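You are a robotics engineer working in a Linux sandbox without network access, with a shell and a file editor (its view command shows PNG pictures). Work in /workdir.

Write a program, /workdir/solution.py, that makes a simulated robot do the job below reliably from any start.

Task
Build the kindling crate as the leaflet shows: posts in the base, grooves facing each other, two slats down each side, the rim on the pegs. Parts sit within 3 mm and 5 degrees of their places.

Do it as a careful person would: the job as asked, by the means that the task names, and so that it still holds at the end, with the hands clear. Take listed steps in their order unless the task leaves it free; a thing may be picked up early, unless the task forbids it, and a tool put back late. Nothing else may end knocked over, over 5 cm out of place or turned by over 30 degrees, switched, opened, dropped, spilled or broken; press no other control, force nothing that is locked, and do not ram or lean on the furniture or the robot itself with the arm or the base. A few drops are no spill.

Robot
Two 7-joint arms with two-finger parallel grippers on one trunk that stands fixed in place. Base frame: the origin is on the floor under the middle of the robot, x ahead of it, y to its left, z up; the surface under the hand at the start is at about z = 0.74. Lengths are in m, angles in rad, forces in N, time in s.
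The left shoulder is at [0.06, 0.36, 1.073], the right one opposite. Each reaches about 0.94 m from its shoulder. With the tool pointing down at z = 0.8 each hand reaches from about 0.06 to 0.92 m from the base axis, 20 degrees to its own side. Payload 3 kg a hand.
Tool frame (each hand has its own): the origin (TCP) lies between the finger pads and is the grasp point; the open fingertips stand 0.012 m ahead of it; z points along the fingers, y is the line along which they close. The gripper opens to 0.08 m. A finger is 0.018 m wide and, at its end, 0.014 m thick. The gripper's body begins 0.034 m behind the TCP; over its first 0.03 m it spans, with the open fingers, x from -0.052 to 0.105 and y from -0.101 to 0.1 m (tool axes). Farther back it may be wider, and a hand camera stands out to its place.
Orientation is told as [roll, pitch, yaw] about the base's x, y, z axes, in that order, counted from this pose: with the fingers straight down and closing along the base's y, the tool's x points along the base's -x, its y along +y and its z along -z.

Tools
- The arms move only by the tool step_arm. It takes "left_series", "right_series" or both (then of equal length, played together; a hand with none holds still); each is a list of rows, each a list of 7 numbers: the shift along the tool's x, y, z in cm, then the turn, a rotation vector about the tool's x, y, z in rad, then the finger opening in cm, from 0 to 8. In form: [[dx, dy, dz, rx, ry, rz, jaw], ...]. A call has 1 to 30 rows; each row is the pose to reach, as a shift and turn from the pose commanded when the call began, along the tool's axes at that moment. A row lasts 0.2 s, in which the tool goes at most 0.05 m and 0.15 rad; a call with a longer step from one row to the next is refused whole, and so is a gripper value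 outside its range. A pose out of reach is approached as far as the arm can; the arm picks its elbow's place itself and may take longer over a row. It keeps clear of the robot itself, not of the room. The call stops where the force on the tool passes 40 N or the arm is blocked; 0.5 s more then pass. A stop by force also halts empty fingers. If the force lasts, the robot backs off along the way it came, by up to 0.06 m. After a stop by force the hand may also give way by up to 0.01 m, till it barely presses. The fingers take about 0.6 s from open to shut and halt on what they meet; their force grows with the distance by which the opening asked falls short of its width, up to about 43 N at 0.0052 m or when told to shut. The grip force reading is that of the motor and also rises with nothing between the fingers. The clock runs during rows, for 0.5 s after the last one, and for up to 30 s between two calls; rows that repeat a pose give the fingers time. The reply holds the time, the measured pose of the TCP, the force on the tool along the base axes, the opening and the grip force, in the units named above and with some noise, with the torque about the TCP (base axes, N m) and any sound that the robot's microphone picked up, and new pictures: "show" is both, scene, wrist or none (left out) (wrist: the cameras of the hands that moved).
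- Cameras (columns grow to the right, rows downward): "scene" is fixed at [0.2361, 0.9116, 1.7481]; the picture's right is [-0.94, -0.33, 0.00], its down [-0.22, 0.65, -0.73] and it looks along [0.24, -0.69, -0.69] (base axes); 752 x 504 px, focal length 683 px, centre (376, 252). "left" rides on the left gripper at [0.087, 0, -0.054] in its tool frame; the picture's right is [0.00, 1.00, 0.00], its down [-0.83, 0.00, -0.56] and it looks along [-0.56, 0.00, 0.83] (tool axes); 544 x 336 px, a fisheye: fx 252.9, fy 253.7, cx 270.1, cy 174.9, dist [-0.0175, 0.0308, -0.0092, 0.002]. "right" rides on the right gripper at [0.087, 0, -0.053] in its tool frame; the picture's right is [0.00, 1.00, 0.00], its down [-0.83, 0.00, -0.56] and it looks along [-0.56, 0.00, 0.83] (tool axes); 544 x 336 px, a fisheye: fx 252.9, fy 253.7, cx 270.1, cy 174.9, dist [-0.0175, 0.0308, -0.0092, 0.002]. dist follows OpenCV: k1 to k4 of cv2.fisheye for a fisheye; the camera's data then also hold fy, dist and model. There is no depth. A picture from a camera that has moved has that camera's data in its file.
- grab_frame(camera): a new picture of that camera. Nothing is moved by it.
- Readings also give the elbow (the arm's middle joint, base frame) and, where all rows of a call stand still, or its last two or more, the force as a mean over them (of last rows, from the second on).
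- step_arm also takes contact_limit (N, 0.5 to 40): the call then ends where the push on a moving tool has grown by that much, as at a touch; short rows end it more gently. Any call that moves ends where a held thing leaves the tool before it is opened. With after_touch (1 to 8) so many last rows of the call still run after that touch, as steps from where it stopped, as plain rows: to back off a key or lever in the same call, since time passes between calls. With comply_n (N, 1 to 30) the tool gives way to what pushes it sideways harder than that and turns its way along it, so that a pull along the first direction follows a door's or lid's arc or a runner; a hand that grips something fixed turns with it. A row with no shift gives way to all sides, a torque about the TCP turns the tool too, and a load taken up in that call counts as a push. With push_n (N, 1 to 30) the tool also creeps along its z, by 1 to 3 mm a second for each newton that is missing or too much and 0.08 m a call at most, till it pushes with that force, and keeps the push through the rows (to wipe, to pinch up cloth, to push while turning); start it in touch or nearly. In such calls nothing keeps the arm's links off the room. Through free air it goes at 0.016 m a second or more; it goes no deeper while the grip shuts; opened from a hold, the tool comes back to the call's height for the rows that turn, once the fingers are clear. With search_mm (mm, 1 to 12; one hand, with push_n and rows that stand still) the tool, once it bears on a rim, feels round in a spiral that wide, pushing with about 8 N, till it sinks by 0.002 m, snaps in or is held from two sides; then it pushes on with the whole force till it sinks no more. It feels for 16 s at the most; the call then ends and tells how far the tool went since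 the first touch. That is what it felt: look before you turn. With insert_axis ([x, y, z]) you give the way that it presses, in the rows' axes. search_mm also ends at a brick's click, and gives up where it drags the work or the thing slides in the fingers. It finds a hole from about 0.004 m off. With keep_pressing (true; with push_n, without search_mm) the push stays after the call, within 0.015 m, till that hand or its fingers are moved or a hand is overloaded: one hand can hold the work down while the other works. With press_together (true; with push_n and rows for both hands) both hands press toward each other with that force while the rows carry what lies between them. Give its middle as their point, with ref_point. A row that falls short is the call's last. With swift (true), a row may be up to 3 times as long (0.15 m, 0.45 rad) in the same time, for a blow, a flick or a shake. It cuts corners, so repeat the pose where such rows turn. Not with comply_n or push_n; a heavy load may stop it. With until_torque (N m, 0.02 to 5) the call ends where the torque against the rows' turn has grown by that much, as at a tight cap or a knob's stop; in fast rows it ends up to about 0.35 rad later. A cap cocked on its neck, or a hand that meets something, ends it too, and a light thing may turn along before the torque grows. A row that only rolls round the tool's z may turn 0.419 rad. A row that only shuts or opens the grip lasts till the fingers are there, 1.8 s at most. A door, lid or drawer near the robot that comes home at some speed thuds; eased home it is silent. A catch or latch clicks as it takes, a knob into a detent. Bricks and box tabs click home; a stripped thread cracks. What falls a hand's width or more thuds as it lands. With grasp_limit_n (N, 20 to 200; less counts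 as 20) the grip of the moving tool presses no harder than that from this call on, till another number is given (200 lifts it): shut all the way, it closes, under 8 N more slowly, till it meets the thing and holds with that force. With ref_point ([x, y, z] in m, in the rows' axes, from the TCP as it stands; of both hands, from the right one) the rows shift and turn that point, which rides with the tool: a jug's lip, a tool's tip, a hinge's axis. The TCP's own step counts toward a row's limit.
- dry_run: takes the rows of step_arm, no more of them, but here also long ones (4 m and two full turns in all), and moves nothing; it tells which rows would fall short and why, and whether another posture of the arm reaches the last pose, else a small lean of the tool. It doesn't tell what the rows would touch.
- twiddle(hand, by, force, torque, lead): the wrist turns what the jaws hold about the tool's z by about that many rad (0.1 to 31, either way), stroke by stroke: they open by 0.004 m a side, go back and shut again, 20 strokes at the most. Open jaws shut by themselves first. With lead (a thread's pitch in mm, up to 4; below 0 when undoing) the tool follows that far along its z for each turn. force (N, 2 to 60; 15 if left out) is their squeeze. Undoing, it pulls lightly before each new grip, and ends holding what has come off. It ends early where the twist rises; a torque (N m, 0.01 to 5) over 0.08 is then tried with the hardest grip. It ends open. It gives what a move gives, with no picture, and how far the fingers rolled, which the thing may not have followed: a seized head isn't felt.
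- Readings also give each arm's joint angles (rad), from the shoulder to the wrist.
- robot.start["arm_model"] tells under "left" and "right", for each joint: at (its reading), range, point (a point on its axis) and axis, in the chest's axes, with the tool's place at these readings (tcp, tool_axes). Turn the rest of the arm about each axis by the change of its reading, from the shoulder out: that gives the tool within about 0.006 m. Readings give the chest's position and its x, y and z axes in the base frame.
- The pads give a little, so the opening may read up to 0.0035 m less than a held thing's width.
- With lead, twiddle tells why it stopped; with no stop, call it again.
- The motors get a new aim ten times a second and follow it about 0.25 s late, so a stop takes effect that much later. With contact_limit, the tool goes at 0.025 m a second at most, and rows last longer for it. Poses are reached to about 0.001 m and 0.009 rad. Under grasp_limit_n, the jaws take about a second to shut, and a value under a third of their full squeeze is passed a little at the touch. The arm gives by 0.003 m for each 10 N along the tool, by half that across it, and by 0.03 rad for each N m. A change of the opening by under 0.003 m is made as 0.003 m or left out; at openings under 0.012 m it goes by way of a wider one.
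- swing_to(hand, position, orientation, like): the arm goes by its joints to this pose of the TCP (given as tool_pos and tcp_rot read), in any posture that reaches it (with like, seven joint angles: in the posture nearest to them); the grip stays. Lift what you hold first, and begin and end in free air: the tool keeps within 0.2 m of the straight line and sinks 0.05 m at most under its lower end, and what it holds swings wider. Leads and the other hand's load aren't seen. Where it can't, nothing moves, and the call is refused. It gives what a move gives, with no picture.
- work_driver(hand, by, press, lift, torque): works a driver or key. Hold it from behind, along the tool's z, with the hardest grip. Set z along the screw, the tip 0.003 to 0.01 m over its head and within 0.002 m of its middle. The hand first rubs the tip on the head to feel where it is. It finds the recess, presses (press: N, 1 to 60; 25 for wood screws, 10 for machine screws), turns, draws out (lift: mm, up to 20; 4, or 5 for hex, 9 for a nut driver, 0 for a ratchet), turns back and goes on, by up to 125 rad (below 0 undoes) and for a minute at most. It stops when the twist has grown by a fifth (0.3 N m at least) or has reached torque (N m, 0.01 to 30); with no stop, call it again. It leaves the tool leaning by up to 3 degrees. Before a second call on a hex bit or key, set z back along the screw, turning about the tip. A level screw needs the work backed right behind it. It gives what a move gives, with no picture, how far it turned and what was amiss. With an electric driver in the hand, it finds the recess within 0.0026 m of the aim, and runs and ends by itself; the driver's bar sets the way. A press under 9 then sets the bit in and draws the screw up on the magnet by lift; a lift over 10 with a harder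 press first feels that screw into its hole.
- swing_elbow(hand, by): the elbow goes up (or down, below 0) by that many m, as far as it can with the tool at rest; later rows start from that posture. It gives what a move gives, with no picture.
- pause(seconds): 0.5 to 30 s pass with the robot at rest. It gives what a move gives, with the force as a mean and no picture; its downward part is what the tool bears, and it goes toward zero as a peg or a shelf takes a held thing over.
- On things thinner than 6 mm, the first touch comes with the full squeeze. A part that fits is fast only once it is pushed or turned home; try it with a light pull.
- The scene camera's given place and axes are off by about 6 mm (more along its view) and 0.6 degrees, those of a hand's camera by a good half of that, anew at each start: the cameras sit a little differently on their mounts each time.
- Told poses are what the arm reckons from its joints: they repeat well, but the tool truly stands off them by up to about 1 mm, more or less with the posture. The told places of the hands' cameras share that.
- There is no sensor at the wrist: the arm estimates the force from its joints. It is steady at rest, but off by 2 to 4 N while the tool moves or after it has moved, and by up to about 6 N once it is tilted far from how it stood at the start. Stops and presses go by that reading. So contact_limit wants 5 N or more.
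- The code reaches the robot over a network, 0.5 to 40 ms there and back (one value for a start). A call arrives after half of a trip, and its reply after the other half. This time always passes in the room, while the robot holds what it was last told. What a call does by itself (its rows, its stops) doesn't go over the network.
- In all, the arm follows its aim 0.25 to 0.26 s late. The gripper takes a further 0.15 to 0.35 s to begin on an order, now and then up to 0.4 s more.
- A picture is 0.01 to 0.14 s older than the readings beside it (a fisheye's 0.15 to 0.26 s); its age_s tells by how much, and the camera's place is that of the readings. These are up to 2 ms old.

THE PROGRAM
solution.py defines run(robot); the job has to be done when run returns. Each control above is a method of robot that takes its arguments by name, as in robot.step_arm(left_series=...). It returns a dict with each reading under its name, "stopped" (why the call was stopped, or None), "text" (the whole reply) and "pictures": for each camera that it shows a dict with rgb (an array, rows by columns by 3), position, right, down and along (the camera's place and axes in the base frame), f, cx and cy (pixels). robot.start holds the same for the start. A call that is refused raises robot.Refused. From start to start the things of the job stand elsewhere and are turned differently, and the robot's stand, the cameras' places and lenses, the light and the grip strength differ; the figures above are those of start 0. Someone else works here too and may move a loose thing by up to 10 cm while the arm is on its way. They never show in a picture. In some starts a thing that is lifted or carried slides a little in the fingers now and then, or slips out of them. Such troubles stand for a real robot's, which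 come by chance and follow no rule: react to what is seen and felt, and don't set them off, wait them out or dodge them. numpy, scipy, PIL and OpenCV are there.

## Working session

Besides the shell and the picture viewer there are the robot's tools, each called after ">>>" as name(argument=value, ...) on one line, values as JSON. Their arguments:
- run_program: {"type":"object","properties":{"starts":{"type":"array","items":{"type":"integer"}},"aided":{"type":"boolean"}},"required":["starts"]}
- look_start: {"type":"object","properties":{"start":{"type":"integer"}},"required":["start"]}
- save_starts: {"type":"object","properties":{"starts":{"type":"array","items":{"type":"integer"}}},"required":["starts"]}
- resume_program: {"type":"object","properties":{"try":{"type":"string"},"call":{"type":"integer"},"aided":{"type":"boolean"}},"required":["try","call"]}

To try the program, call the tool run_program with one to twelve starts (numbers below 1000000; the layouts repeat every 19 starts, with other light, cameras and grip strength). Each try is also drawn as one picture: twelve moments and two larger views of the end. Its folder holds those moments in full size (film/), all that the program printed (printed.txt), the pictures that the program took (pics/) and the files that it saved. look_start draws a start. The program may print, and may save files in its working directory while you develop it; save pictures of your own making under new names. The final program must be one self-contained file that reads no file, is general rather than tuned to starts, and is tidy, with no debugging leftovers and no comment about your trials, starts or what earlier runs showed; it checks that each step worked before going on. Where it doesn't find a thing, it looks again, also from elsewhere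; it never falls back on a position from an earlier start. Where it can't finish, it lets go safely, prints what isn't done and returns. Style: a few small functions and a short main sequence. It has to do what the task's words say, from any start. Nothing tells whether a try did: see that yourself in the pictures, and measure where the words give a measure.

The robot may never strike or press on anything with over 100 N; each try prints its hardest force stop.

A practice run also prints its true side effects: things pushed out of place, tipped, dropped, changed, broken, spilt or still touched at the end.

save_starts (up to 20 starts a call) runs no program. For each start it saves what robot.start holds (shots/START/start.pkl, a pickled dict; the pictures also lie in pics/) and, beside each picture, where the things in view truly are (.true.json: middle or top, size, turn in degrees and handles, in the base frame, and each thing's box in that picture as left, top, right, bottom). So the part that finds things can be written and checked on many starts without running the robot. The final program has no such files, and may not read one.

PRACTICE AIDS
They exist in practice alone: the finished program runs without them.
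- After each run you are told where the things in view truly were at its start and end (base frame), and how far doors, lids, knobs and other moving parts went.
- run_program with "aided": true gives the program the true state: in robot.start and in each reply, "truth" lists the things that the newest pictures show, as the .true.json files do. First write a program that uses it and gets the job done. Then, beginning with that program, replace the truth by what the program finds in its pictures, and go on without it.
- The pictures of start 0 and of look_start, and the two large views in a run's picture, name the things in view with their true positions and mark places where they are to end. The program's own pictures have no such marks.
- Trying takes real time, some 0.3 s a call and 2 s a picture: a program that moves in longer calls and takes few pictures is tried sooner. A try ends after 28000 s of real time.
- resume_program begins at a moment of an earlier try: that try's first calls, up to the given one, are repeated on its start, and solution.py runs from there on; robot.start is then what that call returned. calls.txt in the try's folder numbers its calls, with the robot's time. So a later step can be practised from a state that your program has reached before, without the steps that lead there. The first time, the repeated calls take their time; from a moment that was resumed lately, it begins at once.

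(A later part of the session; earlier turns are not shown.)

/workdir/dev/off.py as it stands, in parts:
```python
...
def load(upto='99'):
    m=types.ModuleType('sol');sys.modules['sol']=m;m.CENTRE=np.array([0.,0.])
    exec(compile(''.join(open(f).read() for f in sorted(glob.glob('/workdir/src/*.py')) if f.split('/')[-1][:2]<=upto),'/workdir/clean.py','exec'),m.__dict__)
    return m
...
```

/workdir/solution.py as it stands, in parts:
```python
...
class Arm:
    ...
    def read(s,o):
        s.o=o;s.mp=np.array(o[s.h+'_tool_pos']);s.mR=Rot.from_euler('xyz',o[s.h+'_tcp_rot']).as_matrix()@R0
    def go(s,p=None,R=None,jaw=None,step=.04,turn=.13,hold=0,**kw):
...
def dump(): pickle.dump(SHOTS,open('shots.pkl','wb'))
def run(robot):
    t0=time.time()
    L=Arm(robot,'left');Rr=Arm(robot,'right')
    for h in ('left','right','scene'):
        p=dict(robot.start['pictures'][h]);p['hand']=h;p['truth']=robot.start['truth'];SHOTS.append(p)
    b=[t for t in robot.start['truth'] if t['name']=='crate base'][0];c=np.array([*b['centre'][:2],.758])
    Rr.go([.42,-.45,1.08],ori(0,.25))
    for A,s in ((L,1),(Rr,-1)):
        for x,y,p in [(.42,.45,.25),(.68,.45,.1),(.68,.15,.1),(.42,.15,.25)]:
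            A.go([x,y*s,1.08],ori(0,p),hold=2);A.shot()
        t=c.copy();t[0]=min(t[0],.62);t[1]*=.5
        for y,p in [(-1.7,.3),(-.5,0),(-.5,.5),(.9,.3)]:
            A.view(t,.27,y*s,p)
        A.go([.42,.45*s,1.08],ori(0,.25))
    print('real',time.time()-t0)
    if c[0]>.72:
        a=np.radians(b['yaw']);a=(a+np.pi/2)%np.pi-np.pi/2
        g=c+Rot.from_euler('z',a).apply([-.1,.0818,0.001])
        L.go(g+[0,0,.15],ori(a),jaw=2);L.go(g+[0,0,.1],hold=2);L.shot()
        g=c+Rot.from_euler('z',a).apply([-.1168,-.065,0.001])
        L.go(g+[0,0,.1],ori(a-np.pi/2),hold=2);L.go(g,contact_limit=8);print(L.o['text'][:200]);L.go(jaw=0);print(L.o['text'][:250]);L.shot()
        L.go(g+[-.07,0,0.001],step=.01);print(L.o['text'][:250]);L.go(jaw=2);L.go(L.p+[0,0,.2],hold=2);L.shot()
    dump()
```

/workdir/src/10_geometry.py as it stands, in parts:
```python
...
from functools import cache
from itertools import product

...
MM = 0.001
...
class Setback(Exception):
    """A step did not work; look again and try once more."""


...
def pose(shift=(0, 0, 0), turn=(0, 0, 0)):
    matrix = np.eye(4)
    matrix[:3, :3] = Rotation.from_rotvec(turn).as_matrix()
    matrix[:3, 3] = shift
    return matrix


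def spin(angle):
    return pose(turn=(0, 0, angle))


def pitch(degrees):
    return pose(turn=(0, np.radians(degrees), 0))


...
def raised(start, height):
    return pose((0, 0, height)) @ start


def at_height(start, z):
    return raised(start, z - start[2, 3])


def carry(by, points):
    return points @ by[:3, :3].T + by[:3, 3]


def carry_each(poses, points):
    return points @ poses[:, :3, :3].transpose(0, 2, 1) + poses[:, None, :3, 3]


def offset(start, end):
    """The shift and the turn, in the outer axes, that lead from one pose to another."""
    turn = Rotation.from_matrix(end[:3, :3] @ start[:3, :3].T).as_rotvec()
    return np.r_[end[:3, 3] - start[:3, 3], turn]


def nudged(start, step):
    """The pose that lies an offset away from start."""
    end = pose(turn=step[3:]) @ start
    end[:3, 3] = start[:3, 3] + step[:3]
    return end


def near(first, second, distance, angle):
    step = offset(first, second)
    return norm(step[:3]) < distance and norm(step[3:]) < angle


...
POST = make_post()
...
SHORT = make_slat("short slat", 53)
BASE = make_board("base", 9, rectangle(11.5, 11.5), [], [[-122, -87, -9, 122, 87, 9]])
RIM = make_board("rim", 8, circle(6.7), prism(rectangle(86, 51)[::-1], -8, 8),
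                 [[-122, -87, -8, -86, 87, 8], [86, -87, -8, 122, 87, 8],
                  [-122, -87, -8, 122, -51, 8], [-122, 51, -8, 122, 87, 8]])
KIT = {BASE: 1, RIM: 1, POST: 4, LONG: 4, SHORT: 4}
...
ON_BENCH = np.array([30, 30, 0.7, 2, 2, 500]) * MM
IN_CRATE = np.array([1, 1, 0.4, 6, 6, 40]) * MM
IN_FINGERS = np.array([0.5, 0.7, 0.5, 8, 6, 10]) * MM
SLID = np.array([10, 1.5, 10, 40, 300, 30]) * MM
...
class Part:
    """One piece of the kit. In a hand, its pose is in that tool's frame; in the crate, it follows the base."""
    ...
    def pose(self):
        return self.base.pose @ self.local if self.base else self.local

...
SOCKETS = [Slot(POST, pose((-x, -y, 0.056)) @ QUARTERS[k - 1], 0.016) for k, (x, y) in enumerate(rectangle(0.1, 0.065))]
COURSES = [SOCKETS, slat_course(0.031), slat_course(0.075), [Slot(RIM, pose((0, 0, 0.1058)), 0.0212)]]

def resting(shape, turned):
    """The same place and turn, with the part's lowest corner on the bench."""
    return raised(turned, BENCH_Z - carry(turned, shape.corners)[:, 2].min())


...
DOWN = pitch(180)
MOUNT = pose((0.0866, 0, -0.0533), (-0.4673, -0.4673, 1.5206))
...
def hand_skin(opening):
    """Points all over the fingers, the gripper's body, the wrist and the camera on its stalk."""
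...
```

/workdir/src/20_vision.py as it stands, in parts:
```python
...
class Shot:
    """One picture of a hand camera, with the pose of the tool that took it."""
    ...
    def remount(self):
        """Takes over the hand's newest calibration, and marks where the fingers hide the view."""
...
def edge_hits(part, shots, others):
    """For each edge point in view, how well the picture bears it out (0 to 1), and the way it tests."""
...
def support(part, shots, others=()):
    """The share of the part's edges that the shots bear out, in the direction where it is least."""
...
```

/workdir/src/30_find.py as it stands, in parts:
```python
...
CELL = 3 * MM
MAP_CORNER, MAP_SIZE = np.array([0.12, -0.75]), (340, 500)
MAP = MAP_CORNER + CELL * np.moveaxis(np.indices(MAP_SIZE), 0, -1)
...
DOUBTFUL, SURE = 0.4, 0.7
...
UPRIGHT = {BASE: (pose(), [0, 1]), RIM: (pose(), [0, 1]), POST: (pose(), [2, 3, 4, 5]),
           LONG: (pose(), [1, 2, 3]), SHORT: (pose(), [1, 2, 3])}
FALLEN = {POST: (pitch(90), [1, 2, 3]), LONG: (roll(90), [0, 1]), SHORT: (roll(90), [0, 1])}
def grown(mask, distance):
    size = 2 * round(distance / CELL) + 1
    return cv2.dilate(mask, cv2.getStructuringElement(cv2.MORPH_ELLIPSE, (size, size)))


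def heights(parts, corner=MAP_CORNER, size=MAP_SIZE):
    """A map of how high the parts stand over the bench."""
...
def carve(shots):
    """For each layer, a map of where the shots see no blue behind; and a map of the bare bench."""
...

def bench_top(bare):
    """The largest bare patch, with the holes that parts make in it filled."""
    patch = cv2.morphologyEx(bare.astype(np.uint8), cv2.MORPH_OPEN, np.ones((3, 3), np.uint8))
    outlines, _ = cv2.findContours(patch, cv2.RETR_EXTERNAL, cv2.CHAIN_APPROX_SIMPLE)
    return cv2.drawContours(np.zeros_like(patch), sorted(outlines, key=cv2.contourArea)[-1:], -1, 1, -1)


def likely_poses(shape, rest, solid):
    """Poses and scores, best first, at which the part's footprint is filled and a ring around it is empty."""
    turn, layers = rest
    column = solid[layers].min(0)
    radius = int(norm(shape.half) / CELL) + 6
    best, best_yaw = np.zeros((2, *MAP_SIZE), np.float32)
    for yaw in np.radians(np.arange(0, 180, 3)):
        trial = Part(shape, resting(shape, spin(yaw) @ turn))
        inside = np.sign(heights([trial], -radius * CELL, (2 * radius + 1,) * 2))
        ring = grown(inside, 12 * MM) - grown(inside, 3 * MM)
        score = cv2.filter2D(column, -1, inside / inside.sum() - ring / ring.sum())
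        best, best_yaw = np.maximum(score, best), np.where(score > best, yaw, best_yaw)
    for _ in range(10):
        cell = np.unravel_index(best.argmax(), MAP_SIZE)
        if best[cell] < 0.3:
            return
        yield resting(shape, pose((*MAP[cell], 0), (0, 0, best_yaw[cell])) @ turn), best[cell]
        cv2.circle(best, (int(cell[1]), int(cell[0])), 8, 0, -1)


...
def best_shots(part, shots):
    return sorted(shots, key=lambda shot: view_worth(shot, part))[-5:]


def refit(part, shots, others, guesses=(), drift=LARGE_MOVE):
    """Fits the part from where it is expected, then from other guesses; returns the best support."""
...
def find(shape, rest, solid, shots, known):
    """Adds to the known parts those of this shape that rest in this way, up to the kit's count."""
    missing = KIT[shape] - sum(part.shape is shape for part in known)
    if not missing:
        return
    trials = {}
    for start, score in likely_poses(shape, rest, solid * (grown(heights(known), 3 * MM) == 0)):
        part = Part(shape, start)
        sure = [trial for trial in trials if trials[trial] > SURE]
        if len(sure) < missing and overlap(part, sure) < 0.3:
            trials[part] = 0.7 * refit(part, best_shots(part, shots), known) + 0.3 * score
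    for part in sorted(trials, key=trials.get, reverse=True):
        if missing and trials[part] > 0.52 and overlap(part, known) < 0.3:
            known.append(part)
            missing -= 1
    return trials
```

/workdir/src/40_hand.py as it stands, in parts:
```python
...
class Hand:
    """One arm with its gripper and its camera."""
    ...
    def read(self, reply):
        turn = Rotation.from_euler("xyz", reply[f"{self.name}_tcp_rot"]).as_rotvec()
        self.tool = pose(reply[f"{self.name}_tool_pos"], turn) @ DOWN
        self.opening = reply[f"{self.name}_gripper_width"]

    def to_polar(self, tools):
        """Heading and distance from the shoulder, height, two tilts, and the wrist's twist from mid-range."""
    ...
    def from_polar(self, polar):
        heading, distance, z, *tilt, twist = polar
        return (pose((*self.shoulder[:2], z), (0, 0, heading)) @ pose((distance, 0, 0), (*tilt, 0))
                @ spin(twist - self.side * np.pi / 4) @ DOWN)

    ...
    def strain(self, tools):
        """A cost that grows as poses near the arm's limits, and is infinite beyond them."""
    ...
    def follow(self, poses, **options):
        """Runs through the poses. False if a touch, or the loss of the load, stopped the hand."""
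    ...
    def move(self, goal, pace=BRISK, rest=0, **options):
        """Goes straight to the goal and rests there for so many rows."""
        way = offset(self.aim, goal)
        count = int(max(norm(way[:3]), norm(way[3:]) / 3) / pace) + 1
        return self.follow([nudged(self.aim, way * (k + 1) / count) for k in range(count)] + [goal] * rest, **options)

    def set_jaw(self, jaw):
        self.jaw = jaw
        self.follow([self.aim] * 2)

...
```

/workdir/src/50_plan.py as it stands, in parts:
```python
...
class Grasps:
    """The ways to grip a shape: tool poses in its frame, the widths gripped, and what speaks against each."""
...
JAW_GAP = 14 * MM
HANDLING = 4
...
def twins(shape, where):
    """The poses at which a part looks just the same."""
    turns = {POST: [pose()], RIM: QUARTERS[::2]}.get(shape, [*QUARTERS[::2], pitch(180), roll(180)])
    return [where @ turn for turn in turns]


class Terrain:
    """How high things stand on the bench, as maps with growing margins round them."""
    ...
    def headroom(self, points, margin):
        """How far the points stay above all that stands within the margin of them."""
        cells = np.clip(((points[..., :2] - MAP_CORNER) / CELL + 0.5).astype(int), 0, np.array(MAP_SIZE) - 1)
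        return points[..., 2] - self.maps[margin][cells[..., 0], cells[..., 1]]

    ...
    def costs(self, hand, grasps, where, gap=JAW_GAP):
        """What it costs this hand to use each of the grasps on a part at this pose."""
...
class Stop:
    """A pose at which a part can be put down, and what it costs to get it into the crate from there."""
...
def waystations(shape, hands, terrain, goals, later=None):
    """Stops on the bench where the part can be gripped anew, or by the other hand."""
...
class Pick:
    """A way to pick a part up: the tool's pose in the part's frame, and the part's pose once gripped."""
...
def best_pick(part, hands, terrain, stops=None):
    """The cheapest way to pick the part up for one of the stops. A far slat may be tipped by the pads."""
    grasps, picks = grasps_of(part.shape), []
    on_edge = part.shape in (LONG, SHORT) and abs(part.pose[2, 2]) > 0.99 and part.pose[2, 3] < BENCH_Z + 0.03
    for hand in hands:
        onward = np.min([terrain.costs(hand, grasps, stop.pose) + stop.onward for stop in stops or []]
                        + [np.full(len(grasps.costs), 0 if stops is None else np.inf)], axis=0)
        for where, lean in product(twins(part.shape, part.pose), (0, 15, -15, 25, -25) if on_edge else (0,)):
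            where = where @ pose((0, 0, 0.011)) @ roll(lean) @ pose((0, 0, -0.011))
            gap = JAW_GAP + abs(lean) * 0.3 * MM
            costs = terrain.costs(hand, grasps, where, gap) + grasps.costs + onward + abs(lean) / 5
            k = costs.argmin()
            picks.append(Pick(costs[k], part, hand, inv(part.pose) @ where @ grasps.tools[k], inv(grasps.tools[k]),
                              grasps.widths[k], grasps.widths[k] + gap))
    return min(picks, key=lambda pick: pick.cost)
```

```bash
cd /workdir && python - <<'E'
p='src/50_plan.py';s=open(p).read()
s=s.replace("(0, 15, -15, 25, -25) if on_edge","(0, 18, -18, 33, -33) if on_edge")
open(p,'w').write(s)
p='src/10_geometry.py';s=open(p).read()
s=s.replace("import product","import pairwise, product")
open(p,'w').write(s)
p='src/30_find.py';s=open(p).read()
a=s.index('def bench_top');b=s.index('def likely_poses')
s=s[:a]+'''def fixtures_round(bare, parts):
    """A height map of what is not bench: low beside it, and rising behind it as the leaflet does."""
    patch = bare.astype(np.uint8) | (grown(heights(parts), 9 * MM) > 0)
    patch = cv2.morphologyEx(patch, cv2.MORPH_OPEN, np.ones((3, 3), np.uint8))
    outlines, _ = cv2.findContours(patch, cv2.RETR_EXTERNAL, cv2.CHAIN_APPROX_SIMPLE)
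    beyond = cv2.drawContours(np.ones_like(patch), sorted(outlines, key=cv2.contourArea)[-1:], -1, 0, -1)
    behind = CELL * np.cumsum(beyond * (MAP[..., 0] > 0.78), axis=0)
    return (beyond * np.clip(2.1 * behind, 0.004, np.where(MAP[..., 0] > 1.06, 0.4, 0.27))).astype(np.float32)


'''+s[b:]
s=s.replace("    return trials\n","")
open(p,'w').write(s)
E
cat > src/60_job.py <<'E'
# ---------------------------------------------------------------- looking round

class Job:
    """The hands, and all that is known about the bench."""

    def __init__(self, robot):
        self.hands = [Hand(robot, "left", 1), Hand(robot, "right", -1)]
        self.base = Part(BASE, pose())
        self.parts = [self.base]
        self.fixtures = np.zeros(MAP_SIZE, np.float32)

    def loose(self):
        return [part for part in self.parts[1:] if not part.slot and not part.held]

    def open_slots(self, course):
        return [slot for slot in course if all(part.slot is not slot for part in self.parts)]

    def terrain(self, without=None, filled=()):
        """The bench without one part, and with more slots filled."""
        planned = [Part(slot.shape, self.base.pose @ slot.place) for slot in filled]
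        return Terrain(self.fixtures, [part for part in self.parts if part is not without] + planned)


def travel(job, hand, goal, rest=4):
    """Goes to the goal, or to above it, high enough to pass over posts and the leaflet."""
    for other in job.hands:
        if other is not hand and goal is not hand.home and not near(other.aim, other.home, 0.1, 0.3):
            travel(job, other, other.home, 0)
    skin = hand_skin(0.04)
    if hand.load:
        skin = np.r_[skin, carry(hand.load.pose, hand.load.shape.points)]
    way = np.array([hand.aim, *hand.arc(hand.aim, goal)])
    terrain = Terrain(np.maximum(job.fixtures, 0.128), job.parts)
    needed = way[:, 2, 3] + 0.02 - terrain.headroom(carry_each(way, skin), 24).min(1)
    bends = [at_height(end, max(z, end[2, 3]))
             for end, z in ((hand.aim, 0), (hand.aim, needed.max()), (goal, needed.max()), (goal, needed[-1]))]
    if not hand.follow([row for leg in pairwise(bends) for row in hand.arc(*leg)] + bends[-1:] * rest):
        raise Setback(f"the {hand.name} hand was stopped on its way")


def view(job, hand, tool):
    """A shot from this pose of the tool, drawn in toward the shoulder if it is out of reach."""
    polar = hand.to_polar(tool)
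    polar[5] = np.clip(polar[5], -2.4, 2.4)
    tools = np.array([hand.from_polar(polar + share * (np.r_[0, 0.5, polar[2:]] - polar))
                      for share in np.linspace(0, 1, 21)])
    travel(job, hand, tools[hand.strain(tools).argmin()])
    return hand.shot()


def view_of(job, hand, point, yaw, tilt, distance):
    camera = spin(yaw * hand.side) @ pitch(tilt) @ DOWN @ MOUNT
    camera[:3, 3] = point - distance * camera[:3, 2]
    return view(job, hand, camera @ inv(MOUNT))


def overview(job, yaw=0.0):
    """Shots of the whole bench."""
    spots = ((0.42, 0.45, 14), (0.68, 0.45, 6), (0.68, 0.15, 6), (0.42, 0.15, 14))
    return [view(job, hand, pose((x, y * hand.side, 1.08), (0, 0, yaw * hand.side)) @ pitch(tilt) @ DOWN)
            for hand in job.hands for x, y, tilt in spots]


def find_base(job, solid):
    for where, score in likely_poses(BASE, UPRIGHT[BASE], solid):
        if score > 0.5:
            job.base.pose = max(twins(RIM, where), key=lambda twin: twin[:3, 0] @ job.base.pose[:3, 0])
            return
    raise Setback("the base was not found")


def calibrate(job, hand, shots):
    """Finds how the camera sits on the hand, from shots of the base; adds its own to them."""
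    middle = job.base.pose[:3, 3] * (1, 0.5, 1)
    middle[0] = min(middle[0], 0.62)
    shots += [view_of(job, hand, middle, yaw, tilt, 0.28) for yaw, tilt in ((-1.7, 17), (-0.5, 0), (-0.5, 29), (0.9, 17))]
    own = [shot for shot in shots if shot.hand is hand]
    hand.mount = hand.mount @ fit([job.base], own[-6:], (), COARSE, LARGE_MOVE, MOUNT_PLAY)
    for shot in own:
        shot.remount()
    if support(job.base, own[-4:]) < DOUBTFUL:
        hand.mount = MOUNT
        raise Setback("the base does not look as it should")


def take_stock(job, yaw):
    """Looks over the whole bench and finds every part that is neither built in nor held."""
    shots = overview(job, yaw)
    if support(job.base, best_shots(job.base, shots), job.parts) < DOUBTFUL:
        find_base(job, carve(shots)[0])
    for hand in job.hands[::-1]:
        if hand.mount is MOUNT:
            calibrate(job, hand, shots)
    job.parts = [part for part in job.parts if part not in job.loose()]
    refit(job.base, best_shots(job.base, shots), job.parts)
    solid, bare = carve(shots)
    for shape, rest in [*UPRIGHT.items(), *FALLEN.items()]:
        find(shape, rest, solid, shots, job.parts)
    if not job.fixtures.any():
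        job.fixtures = fixtures_round(bare, job.parts)
    if len(job.parts) < sum(KIT.values()):
        raise Setback("not every part was found")


E
cat > src/70_work.py <<'E'
# ---------------------------------------------------------------- picking up

def steer(hand, shot, goal):
    """The aim that brings the tool from where it took the shot to the goal."""
    return nudged(hand.aim, offset(shot.tool, goal))


def confirm(job, part, shots):
    expected = part.pose
    if refit(part, shots, job.parts, drift=SMALL_MOVE) < DOUBTFUL or not near(part.pose, expected, 8 * MM, 0.15):
        raise Setback(f"a {part.shape.name} is not where it was")


def grip(job, pick):
    """Measures the part on the way down to it, and shuts the fingers on it."""
    hand, part = pick.hand, pick.part
    hand.jaw = pick.opening
    shots = [view(job, hand, part.pose @ pick.tool @ pose((0, 0.03, -0.11)))]
    confirm(job, part, shots)
    travel(job, hand, part.pose @ pick.tool, 0)
    top = carry(part.pose, part.shape.corners)[:, 2].max()
    hand.move(at_height(part.pose @ pick.tool, top + 0.03), 0.02, rest=4)
    shots.append(hand.shot())
    confirm(job, part, shots)
    goal = steer(hand, shots[-1], part.pose @ pick.tool)
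    if not (hand.move(at_height(goal, top + 0.02)) and hand.move(goal, GENTLE, contact_limit=8)):
        raise Setback(f"the fingers met something over a {part.shape.name}")
    hand.set_jaw(0)
    if not -5 * MM < hand.opening - pick.width < 2 * MM:
        hand.set_jaw(pick.opening)
        raise Setback(f"the fingers missed a {part.shape.name}")


def pick_up(job, pick):
    grip(job, pick)
    hand, part = pick.hand, pick.part
    hand.load, part.held, part.pose, part.play = part, True, pick.gripped, SLID
    hand.move(raised(hand.aim, 0.03), 0.01, rest=3)
    measure_load(job, hand, hand.shot())


def measure_load(job, hand, shot):
    """Finds how the part sits in the fingers; it may have slid or swung about the pads."""
    if hand.opening < 5 * MM:
        raise Setback(f"a {hand.load.shape.name} slipped out of the fingers")
    guesses = [change @ hand.load.pose for change in (pitch(10), pitch(-10), pose((0, 0, 0.008)), pitch(25), pitch(-25))]
    if refit(hand.load, [shot], [], guesses) < 0.25:
        raise Setback(f"a {hand.load.shape.name} sits oddly in the fingers")


# ---------------------------------------------------------------- putting in

def seat(job, slot):
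    """Where the slot's part goes, allowing for how the posts that guide it really stand."""
    drawn = job.base.pose @ slot.place
    arms, shifts = [], []
    for post in job.parts:
        if post.slot in SOCKETS:
            top = carry(inv(slot.place) @ post.slot.place, np.array([0, 0, 0.042]))
            touch = np.r_[np.clip(top, -slot.shape.half, slot.shape.half)[:2], top[2]]
            if norm(touch - top) < 0.02:
                arms.append(touch * (1, 1, 0))
                shifts.append(carry(inv(drawn) @ post.pose @ inv(post.slot.place) @ slot.place, touch) - touch)
    if not arms:
        return drawn
    yaw = np.cross(arms, shifts)[:, 2].sum() / np.square(arms).sum()
    return drawn @ pose(np.mean(shifts, 0) * (1, 1, 0), (0, 0, yaw))


def measure_crate(job, shots, reaches):
    frame = [job.base] + [part for part in job.parts if part.slot in SOCKETS]
    fit(frame, shots, job.parts, reaches)
    if np.concatenate([edge_hits(part, shots, job.parts)[0] for part in frame]).mean() < 0.5:
        raise Setback("the crate is not where it was")


def line_up(job, hand, slot, turn):
    """Brings the held part to just over where it enters its slot; returns the shots that this took."""
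    part = hand.load

    def over_entry(height):
        return raised(seat(job, slot), slot.depth + height) @ turn @ inv(part.pose)

    shots = [view(job, hand, over_entry(0.035) @ pose((0, aside, 0))) for aside in (0.035, -0.035)]
    measure_load(job, hand, shots[-1])
    measure_crate(job, shots, COARSE[2:])
    travel(job, hand, over_entry(0.035), 0)
    goal = over_entry(0.045 if part.shape is POST else 0.006)
    for _ in range(7):
        if not hand.move(goal, 0.015, rest=4):
            raise Setback(f"a {part.shape.name} was stopped over the crate")
        shots[3:] = [hand.shot()]
        measure_load(job, hand, shots[-1])
        measure_crate(job, shots, FINE)
        ends = carry(part.pose, part.shape.corners)
        now, wanted = carry(shots[-1].tool, ends), carry(over_entry(0.004), ends)
        leading = wanted[:, 2] < wanted[:, 2].min() + 2 * MM
        if (norm((wanted - now) * (1, 1, 0.3), axis=1) < np.where(leading, 0.3, 0.8) * MM).all():
            break
        goal = steer(hand, shots[-1], over_entry(0.004))
    return shots


def lower_in(job, hand, slot):
    """Feels the part into its slot and slides it home; False if it catches."""
    before = hand.load.pose
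    if not hand.move(raised(hand.aim, -0.012), CREEP, rest=2, contact_limit=7):
        return False
    measure_load(job, hand, hand.shot())
    if not near(hand.load.pose, before, 2 * MM, 0.03):
        return False
    home = raised(hand.aim, 0.008 - slot.depth + hang(slot))
    hand.move(raised(home, 0.005), GENTLE, contact_limit=12) and hand.move(home, CREEP, contact_limit=12)
    return hand.tool[2, 3] < home[2, 3] + 2.5 * MM


def let_go(job, hand, where, play):
    """Opens the fingers and lifts them off the part; returns a shot of it from close by."""
    part = hand.load
    hand.set_jaw(hand.opening + JAW_GAP)
    hand.load, part.held, part.pose, part.play = None, False, where, play
    hand.move(raised(hand.aim, 0.03), 0.01)
    hand.move(raised(hand.aim, 0.03), rest=4)
    return hand.shot()


def insert(job, hand, stop):
    part, slot = hand.load, stop.slot
    turn = pose(turn=offset(pose(), inv(job.base.pose @ slot.place) @ stop.pose)[3:])
    line_up(job, hand, slot, turn)
    entry = hand.aim
    if not lower_in(job, hand, slot):
        hand.move(raised(entry, 0.01), GENTLE)
        raise Snag(f"a {part.shape.name} caught on its way in")
    shots = [let_go(job, hand, seat(job, slot) @ turn, LET_GO)]
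    shots.append(view(job, hand, hand.aim @ pose((0, 0.04, 0))))
    measure_crate(job, shots, FINE)
    share = refit(part, shots, job.parts, drift=SMALL_MOVE)
    if share < 0.3 or not near(part.pose, job.base.pose @ slot.place @ turn, 2.5 * MM, 0.07):
        raise Setback(f"a {part.shape.name} does not sit in its place")
    job.parts[job.parts.index(part)] = Part(part.shape, part.pose, IN_CRATE, job.base, slot)


def set_down(job, hand, stop):
    """Stands the held part on a free spot of the bench."""
    part = hand.load
    travel(job, hand, stop.pose @ inv(part.pose), 0)
    hand.move(raised(stop.pose, 0.02) @ inv(part.pose), 0.015, rest=4)
    shot = hand.shot()
    measure_load(job, hand, shot)
    goal = steer(hand, shot, stop.pose @ inv(part.pose))
    hand.move(raised(goal, 0.006), GENTLE)
    hand.move(raised(goal, -0.7 * MM), CREEP, contact_limit=6)
    confirm(job, part, [let_go(job, hand, stop.pose, ON_BENCH)])


# ---------------------------------------------------------------- the order of work

def goals_for(job, shape, slots):
    return [Stop(where, 0, slot) for slot in slots if slot.shape is shape
            for where in twins(shape, raised(job.base.pose @ slot.place, hang(slot)))]


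def fetch(job, slots):
    """Picks up the part that is the easiest to bring to one of the slots."""
    picks = [Pick(np.inf)]
    for detour, part in product((False, True), job.loose()):
        stops = goals_for(job, part.shape, slots)
        if stops and not (detour and min(pick.cost for pick in picks) < 2.5 * HANDLING):
            terrain = job.terrain(part)
            if detour:
                stops = waystations(part.shape, job.hands, terrain, stops)
            picks.append(best_pick(part, job.hands, terrain, stops))
    pick = min(picks, key=lambda pick: pick.cost)
    if not np.isfinite(pick.cost):
        raise Setback("no part that is needed can be gripped")
    pick_up(job, pick)


def deliver(job, hand, slots):
    """Puts the held part into one of the slots or, if it must be gripped anew for that, on the bench."""
    part, terrain = hand.load, job.terrain()
    grasp = Grasps(inv(part.pose)[None], np.round([hand.opening], 3), np.zeros(1))

    def cost(stop):
        return terrain.costs(hand, grasp, stop.pose)[0] + stop.onward

    stops = goals_for(job, part.shape, slots)
    if min(map(cost, stops)) > HANDLING:
        stops += waystations(part.shape, job.hands, terrain, stops)
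    stop = min(stops, key=cost)
    if not np.isfinite(cost(stop)):
        raise Setback(f"there is no room to put a {part.shape.name} down")
    (insert if stop.slot else set_down)(job, hand, stop)


def run(robot):
    job = Job(robot)
    setbacks, stale = 0, True
    for course in COURSES:
        while job.open_slots(course) and setbacks < 6:
            try:
                if stale:
                    take_stock(job, (0, -1.2, 0.9)[setbacks % 3])
                    stale = False
                if not any(hand.load for hand in job.hands):
                    fetch(job, job.open_slots(course))
                deliver(job, next(hand for hand in job.hands if hand.load), job.open_slots(course))
            except Setback as setback:
                print("Setback:", setback)
                setbacks, stale = setbacks + 1, not isinstance(setback, Snag)
                for hand in job.hands:
                    if hand.load and hand.opening < 5 * MM:
                        job.parts.remove(hand.load)
                        hand.load, hand.jaw = None, 0.08
    for hand in job.hands:
        travel(job, hand, hand.home, 0)
E
python - <<'E'
p='/workdir/src/10_geometry.py';s=open(p).read()
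s=s.replace('''    """A step did not work; look again and try once more."""
''','''    """A step did not work; look over the bench again and try once more."""


class Snag(Setback):
    """A step did not work, but all things are still where they are thought to be."""
''')
s=s.replace("IN_FINGERS = np.array([0.5, 0.7, 0.5, 8, 6, 10]) * MM","LET_GO = np.array([2, 2, 2, 15, 15, 50]) * MM")
s=s.replace('''def resting(''','''def hang(slot):
    """How far over its seat a part is let go: between two posts the hand just fails to reach the base."""
    return 3 * MM if slot.shape is SHORT and slot in COURSES[1] else 0


def resting(''')
open(p,'w').write(s)
E
cat > dev/hook.py <<'E'


# ======== dev hook
import time as _time, pickle as _pickle, traceback as _tb, builtins as _b
np.set_printoptions(precision=2, suppress=True, linewidth=200)
_L = open('log.txt', 'w'); _S = dict(n=0, t=0, truth=None, pics=0); _REC = []; _META = {}
def _log(*a):
    _b.print('[%d %.0fs]' % (_S['n'], _S['t']), *a, file=_L, flush=True)
def print(*a):
    _log('PRINT', *a); _b.print('[%d]' % _S['n'], *a)
def _o(a, b): return np.round(offset(a, b) * 1000, 1)
def _p(a): return '(%.4f %.4f %.4f | %.1f %.1f %.1f)' % (*a[:3, 3], *Rotation.from_matrix(a[:3, :3]).as_euler('xyz', degrees=True))
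class _Robot:
    def __init__(s, r): s.r = r; s.start = r.start; s.Refused = r.Refused
    def __getattr__(s, k):
        def f(**kw):
            _S['n'] += 1
            o = getattr(s.r, k)(**kw)
            _S['t'] = o.get('t', _S['t']); _S['last'] = o if 't' in o else _S.get('last')
            if o.get('truth'): _S['truth'] = o['truth']
            if o.get('stopped'): _log('STOPPED', o['stopped'])
            for l in o['text'].split('\n'):
                if l.split(':')[0] not in o and l != 'taken' and l.strip(): _log('TEXT', l[:200])
            if 'sound' in o: _log('SOUND', o['sound'])
            if 'contact_limit' in kw:
                h = 'left' if 'left_series' in kw else 'right'
                _log('   guarded', len(kw[h + '_series']), 'pos', o[h + '_tool_pos'], 'F', o[h + '_ft_force'], 'w', o[h + '_gripper_width'])
            return o
        return f
_si = Shot.__init__
def _shot_init(s, hand, picture, opening):
    _si(s, hand, picture, opening); _S['pics'] += 1; s.id = _S['pics']
    _META[s.id] = dict({k: v for k, v in picture.items() if k != 'rgb'}, hand=hand.name, opening=opening, cast=hand.cast, call=_S['n'], truth=_S['truth'], aim=hand.aim, read=hand.tool)
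Shot.__init__ = _shot_init
def _snap(p): return (p.shape.name, p.pose.copy(), p.play, p.held, bool(p.slot))
def _wrap(name, before=None, after=None):
    f = globals()[name]
    def g(*a, **k):
        c = before(*a, **k) if before else None
        r = None
        try:
            r = f(*a, **k); return r
        finally:
            if after: after(c, r, *a, **k)
    globals()[name] = g
def _rb(part, shots, others, *a, **k):
    _REC.append(dict(kind='refit', n=_S['n'], part=_snap(part), shots=[(s.id, s.hand.mount) for s in shots], others=[_snap(o) for o in others if o is not part])); return part.pose
def _ra(c, r, part, shots, *a, **k):
    _REC[-1]['out'] = part.pose
    if not _S.get('quiet'): _log('  refit#%d' % (len(_REC) - 1), part.shape.name, 'held' if part.held else '', [s.id for s in shots], 'sup %.2f' % (r or 0), _o(c, part.pose))
_wrap('refit', _rb, _ra)
def _cb(job, shots, *a):
    _REC.append(dict(kind='crate', n=_S['n'], shots=[(s.id, s.hand.mount) for s in shots], others=[_snap(o) for o in job.parts])); return job.base.pose
def _ca(c, r, job, shots, *a):
    _REC[-1]['outs'] = [_snap(o) for o in job.parts]
    fr = [job.base] + [p for p in job.parts if p.slot in SOCKETS]
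    h = np.concatenate([edge_hits(p, shots, job.parts)[0] for p in fr])
    _log('  crate#%d' % (len(_REC) - 1), [s.id for s in shots], 'hits %.2f/%d' % (h.mean(), len(h)), _o(c, job.base.pose), *[_o(p.slot.place, p.local)[[0, 1, 5]] for p in fr[1:]])
_wrap('measure_crate', _cb, _ca)
def _sb(job, *a): _S['quiet'] = True; _S['job'] = job; _log('TAKE STOCK from shot', _S['pics'] + 1)
def _sa(c, r, job, *a):
    _S['quiet'] = False
    _REC.append(dict(kind='stock', n=_S['n'], others=[_snap(o) for o in job.parts], fixtures=job.fixtures.astype(np.float16), mounts=[h.mount for h in job.hands]))
    for p in job.parts:
        if not p.slot: _log('   ', p.shape.name, _p(p.pose), 'held' * p.held)
    _log('    stock#%d mounts' % (len(_REC) - 1), *[_o(MOUNT, h.mount) for h in job.hands])
_wrap('take_stock', _sb, _sa)
_wrap('grip', lambda job, k: _log('PICK', k.part.shape.name, _p(k.part.pose), k.hand.name, 'cost %.1f' % k.cost, 'grasp', _p(k.tool @ DOWN)),
      lambda c, r, job, k: _log('  gripped w', k.hand.opening, 'F', _S['last'][k.hand.name + '_gripper_force']))
_wrap('insert', lambda job, h, s: _log('INSERT', s.slot.shape.name, s.slot.place[:3, 3] * 1000, h.name, 'polar', h.to_polar(s.pose @ inv(h.load.pose))))
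_wrap('set_down', lambda job, h, s: _log('SET DOWN', h.load.shape.name, _p(s.pose), h.name, 'onward %.1f' % s.onward))
_wrap('steer', lambda h, shot, goal: _log('  steer', _o(shot.tool, goal), 'aim-err', _o(h.aim, shot.tool)))
_run = run
def run(robot):
    t0 = _time.time(); c0 = _time.process_time()
    try: _run(_Robot(robot))
    except Exception: print(_tb.format_exc()[-900:])
    finally:
        _b.print('calls', _S['n'], 'pics', _S['pics'], 'real %.0f cpu %.0f' % (_time.time() - t0, _time.process_time() - c0), 'seated', sum(bool(p.slot) for p in _S['job'].parts))
        _pickle.dump((_META, _REC), open('rec.pkl', 'wb'))
E
cat > build.sh <<'E'
#!/bin/bash
cd /workdir; cat src/*.py > clean.py
if [ "$1" = final ]; then cp clean.py solution.py; else cat clean.py dev/hook.py $1 > solution.py; fi
python -c "import ast;ast.parse(open('/workdir/solution.py').read())" && wc -l clean.py
E
chmod +x build.sh; ./build.sh
```

```text
1161 clean.py
```

>>> run_program(starts=[0,1,6], aided=true)

```text
start 0: the program ran to its end; ended at 500 s after 327 calls; force stops 0; side effects: kc long2 is still touched; picture: runs/007_start0/film.png
truly, at the start (base frame, m): crate base middle [0.518, -0.1, 0.749], turned 4.0 degrees; grooved post middle [0.578, 0.062, 0.803], turned 63.0 degrees; grooved post middle [0.508, 0.271, 0.803], turned -61.0 degrees; grooved post middle [0.507, 0.102, 0.803], turned -118.0 degrees; grooved post middle [0.393, 0.377, 0.803], turned 55.0 degrees; long slat middle [0.374, -0.399, 0.762], turned 70.0 degrees; long slat middle [0.766, -0.315, 0.762], turned -147.0 degrees; long slat middle [0.74, -0.006, 0.762], turned 91.0 degrees; long slat middle [0.594, -0.304, 0.762], turned -98.0 degrees; short slat middle [0.413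, -0.243, 0.762], turned -21.0 degrees; short slat middle [0.776, -0.193, 0.762], turned 84.0 degrees; short slat middle [0.486, -0.324, 0.762], turned -146.0 degrees; short slat middle [0.618, -0.476, 0.762], turned -54.0 degrees; crate rim middle [0.699, 0.269, 0.748], turned -143.0 degrees
truly, at the end (base frame, m): crate base middle [0.512, -0.099, 0.749], turned 6.0 degrees; grooved post middle [0.405, -0.045, 0.805], turned -85.0 degrees; grooved post middle [0.419, -0.174, 0.805], turned 7.0 degrees; grooved post middle [0.681, -0.022, 0.763], turned 0.0 degrees; grooved post middle [0.618, -0.152, 0.805], turned 96.0 degrees; long slat middle [0.374, -0.399, 0.762], turned 70.0 degrees; long slat middle [0.398, -0.585, 1.087], turned -170.0 degrees; long slat middle [0.766, -0.005, 0.746], turned 93.0 degrees; long slat middle [0.594, -0.304, 0.762], turned -98.0 degrees; short slat middle [0.413, -0.243, 0.762], turned -21.0 degrees; short slat middle [0.776, -0.193, 0.762], turned 84.0 degrees; short slat middle [0.486, -0.324, 0.762], turned -146.0 degrees; short slat middle [0.618, -0.476, 0.762], turned -54.0 degrees; crate rim middle [0.699, 0.269, 0.748], turned -143.0 degrees
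[240] Setback: a long slat caught on its way in
[262] Setback: a long slat caught on its way in
[284] Setback: a long slat caught on its way in
[284] Setback: there is no room to put a long slat down
[303] Setback: there is no room to put a long slat down
[324] Setback: there is no room to put a long slat down
calls 327 pics 125 real 899 cpu 31 seated 4

start 1: the program ran to its end; ended at 557 s after 335 calls; force stops 0; side effects: kc long3 is still touched; picture: runs/007_start1/film.png
truly, at the start (base frame, m): crate base middle [0.409, -0.023, 0.749], turned -1.0 degrees; grooved post middle [0.617, 0.056, 0.803], turned 146.0 degrees; grooved post middle [0.384, 0.139, 0.803], turned 143.0 degrees; grooved post middle [0.401, 0.368, 0.803], turned 82.0 degrees; grooved post middle [0.524, 0.306, 0.803], turned 46.0 degrees; long slat middle [0.461, -0.314, 0.762], turned 93.0 degrees; long slat middle [0.753, -0.184, 0.762], turned 170.0 degrees; long slat middle [0.626, -0.263, 0.762], turned -94.0 degrees; long slat middle [0.533, -0.333, 0.762], turned 89.0 degrees; short slat middle [0.757, -0.273, 0.762], turned 61.0 degrees; short slat middle [0.764, -0.136, 0.762], turned 3.0 degrees; short slat middle [0.629, -0.026, 0.762], turned -156.0 degrees; short slat middle [0.757, -0.417, 0.762], turned 4.0 degrees; crate rim middle [0.722, 0.235, 0.748], turned 174.0 degrees
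truly, at the end (base frame, m): crate base middle [0.399, -0.019, 0.749], turned 2.0 degrees; grooved post middle [0.501, -0.081, 0.805], turned 92.0 degrees; grooved post middle [0.296, 0.042, 0.805], turned -88.0 degrees; grooved post middle [0.302, -0.088, 0.805], turned 3.0 degrees; grooved post middle [0.497, 0.049, 0.805], turned -178.0 degrees; long slat middle [0.461, -0.314, 0.762], turned 93.0 degrees; long slat middle [0.753, -0.184, 0.762], turned 170.0 degrees; long slat middle [0.399, -0.584, 1.09], turned -170.0 degrees; long slat middle [0.533, -0.333, 0.762], turned 89.0 degrees; short slat middle [0.757, -0.273, 0.762], turned 61.0 degrees; short slat middle [0.764, -0.136, 0.762], turned 3.0 degrees; short slat middle [0.629, -0.026, 0.762], turned -156.0 degrees; short slat middle [0.757, -0.417, 0.762], turned 4.0 degrees; crate rim middle [0.722, 0.235, 0.748], turned 174.0 degrees
[243] Setback: a long slat caught on its way in
[249] Setback: the crate is not where it was
[292] Setback: a long slat caught on its way in
[292] Setback: there is no room to put a long slat down
[311] Setback: there is no room to put a long slat down
[332] Setback: there is no room to put a long slat down
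calls 335 pics 124 real 1016 cpu 28 seated 4

start 6: the program ran to its end; ended at 613 s after 432 calls; force stops 0; side effects: kc long4 is still touched; picture: runs/007_start6/film.png
truly, at the start (base frame, m): crate base middle [0.561, -0.05, 0.749], turned -90.0 degrees; grooved post middle [0.502, 0.294, 0.803], turned 26.0 degrees; grooved post middle [0.387, 0.115, 0.803], turned 165.0 degrees; grooved post middle [0.349, 0.389, 0.803], turned -62.0 degrees; grooved post middle [0.431, 0.285, 0.803], turned -74.0 degrees; long slat middle [0.496, -0.322, 0.762], turned -68.0 degrees; long slat middle [0.406, -0.317, 0.762], turned -76.0 degrees; long slat middle [0.378, -0.096, 0.762], turned 101.0 degrees; long slat middle [0.588, -0.468, 0.762], turned -71.0 degrees; short slat middle [0.767, -0.072, 0.762], turned 1.0 degrees; short slat middle [0.723, -0.03, 0.762], turned 4.0 degrees; short slat middle [0.659, -0.273, 0.762], turned -80.0 degrees; short slat middle [0.818, -0.333, 0.762], turned -163.0 degrees; crate rim middle [0.681, 0.305, 0.748], turned -119.0 degrees
truly, at the end (base frame, m): crate base middle [0.561, -0.05, 0.749], turned -90.0 degrees; grooved post middle [0.496, -0.149, 0.805], turned 0.0 degrees; grooved post middle [0.626, 0.05, 0.805], turned -180.0 degrees; grooved post middle [0.626, -0.15, 0.805], turned 89.0 degrees; grooved post middle [0.496, 0.051, 0.805], turned -90.0 degrees; long slat middle [0.496, -0.322, 0.762], turned -68.0 degrees; long slat middle [0.406, -0.317, 0.762], turned -76.0 degrees; long slat middle [0.496, -0.049, 0.78], turned 90.0 degrees; long slat middle [0.403, 0.583, 1.1], turned -11.0 degrees; short slat middle [0.767, -0.072, 0.762], turned 1.0 degrees; short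 slat middle [0.723, -0.03, 0.762], turned 4.0 degrees; short slat middle [0.659, -0.273, 0.762], turned -80.0 degrees; short slat middle [0.818, -0.333, 0.762], turned -163.0 degrees; crate rim middle [0.681, 0.305, 0.748], turned -119.0 degrees
[241] Setback: a long slat caught on its way in
[296] Setback: a long slat caught on its way in
[342] Setback: a long slat caught on its way in
[363] Setback: a long slat caught on its way in
[407] Setback: a long slat caught on its way in
[429] Setback: a long slat caught on its way in
calls 432 pics 158 real 1118 cpu 33 seated 5
```

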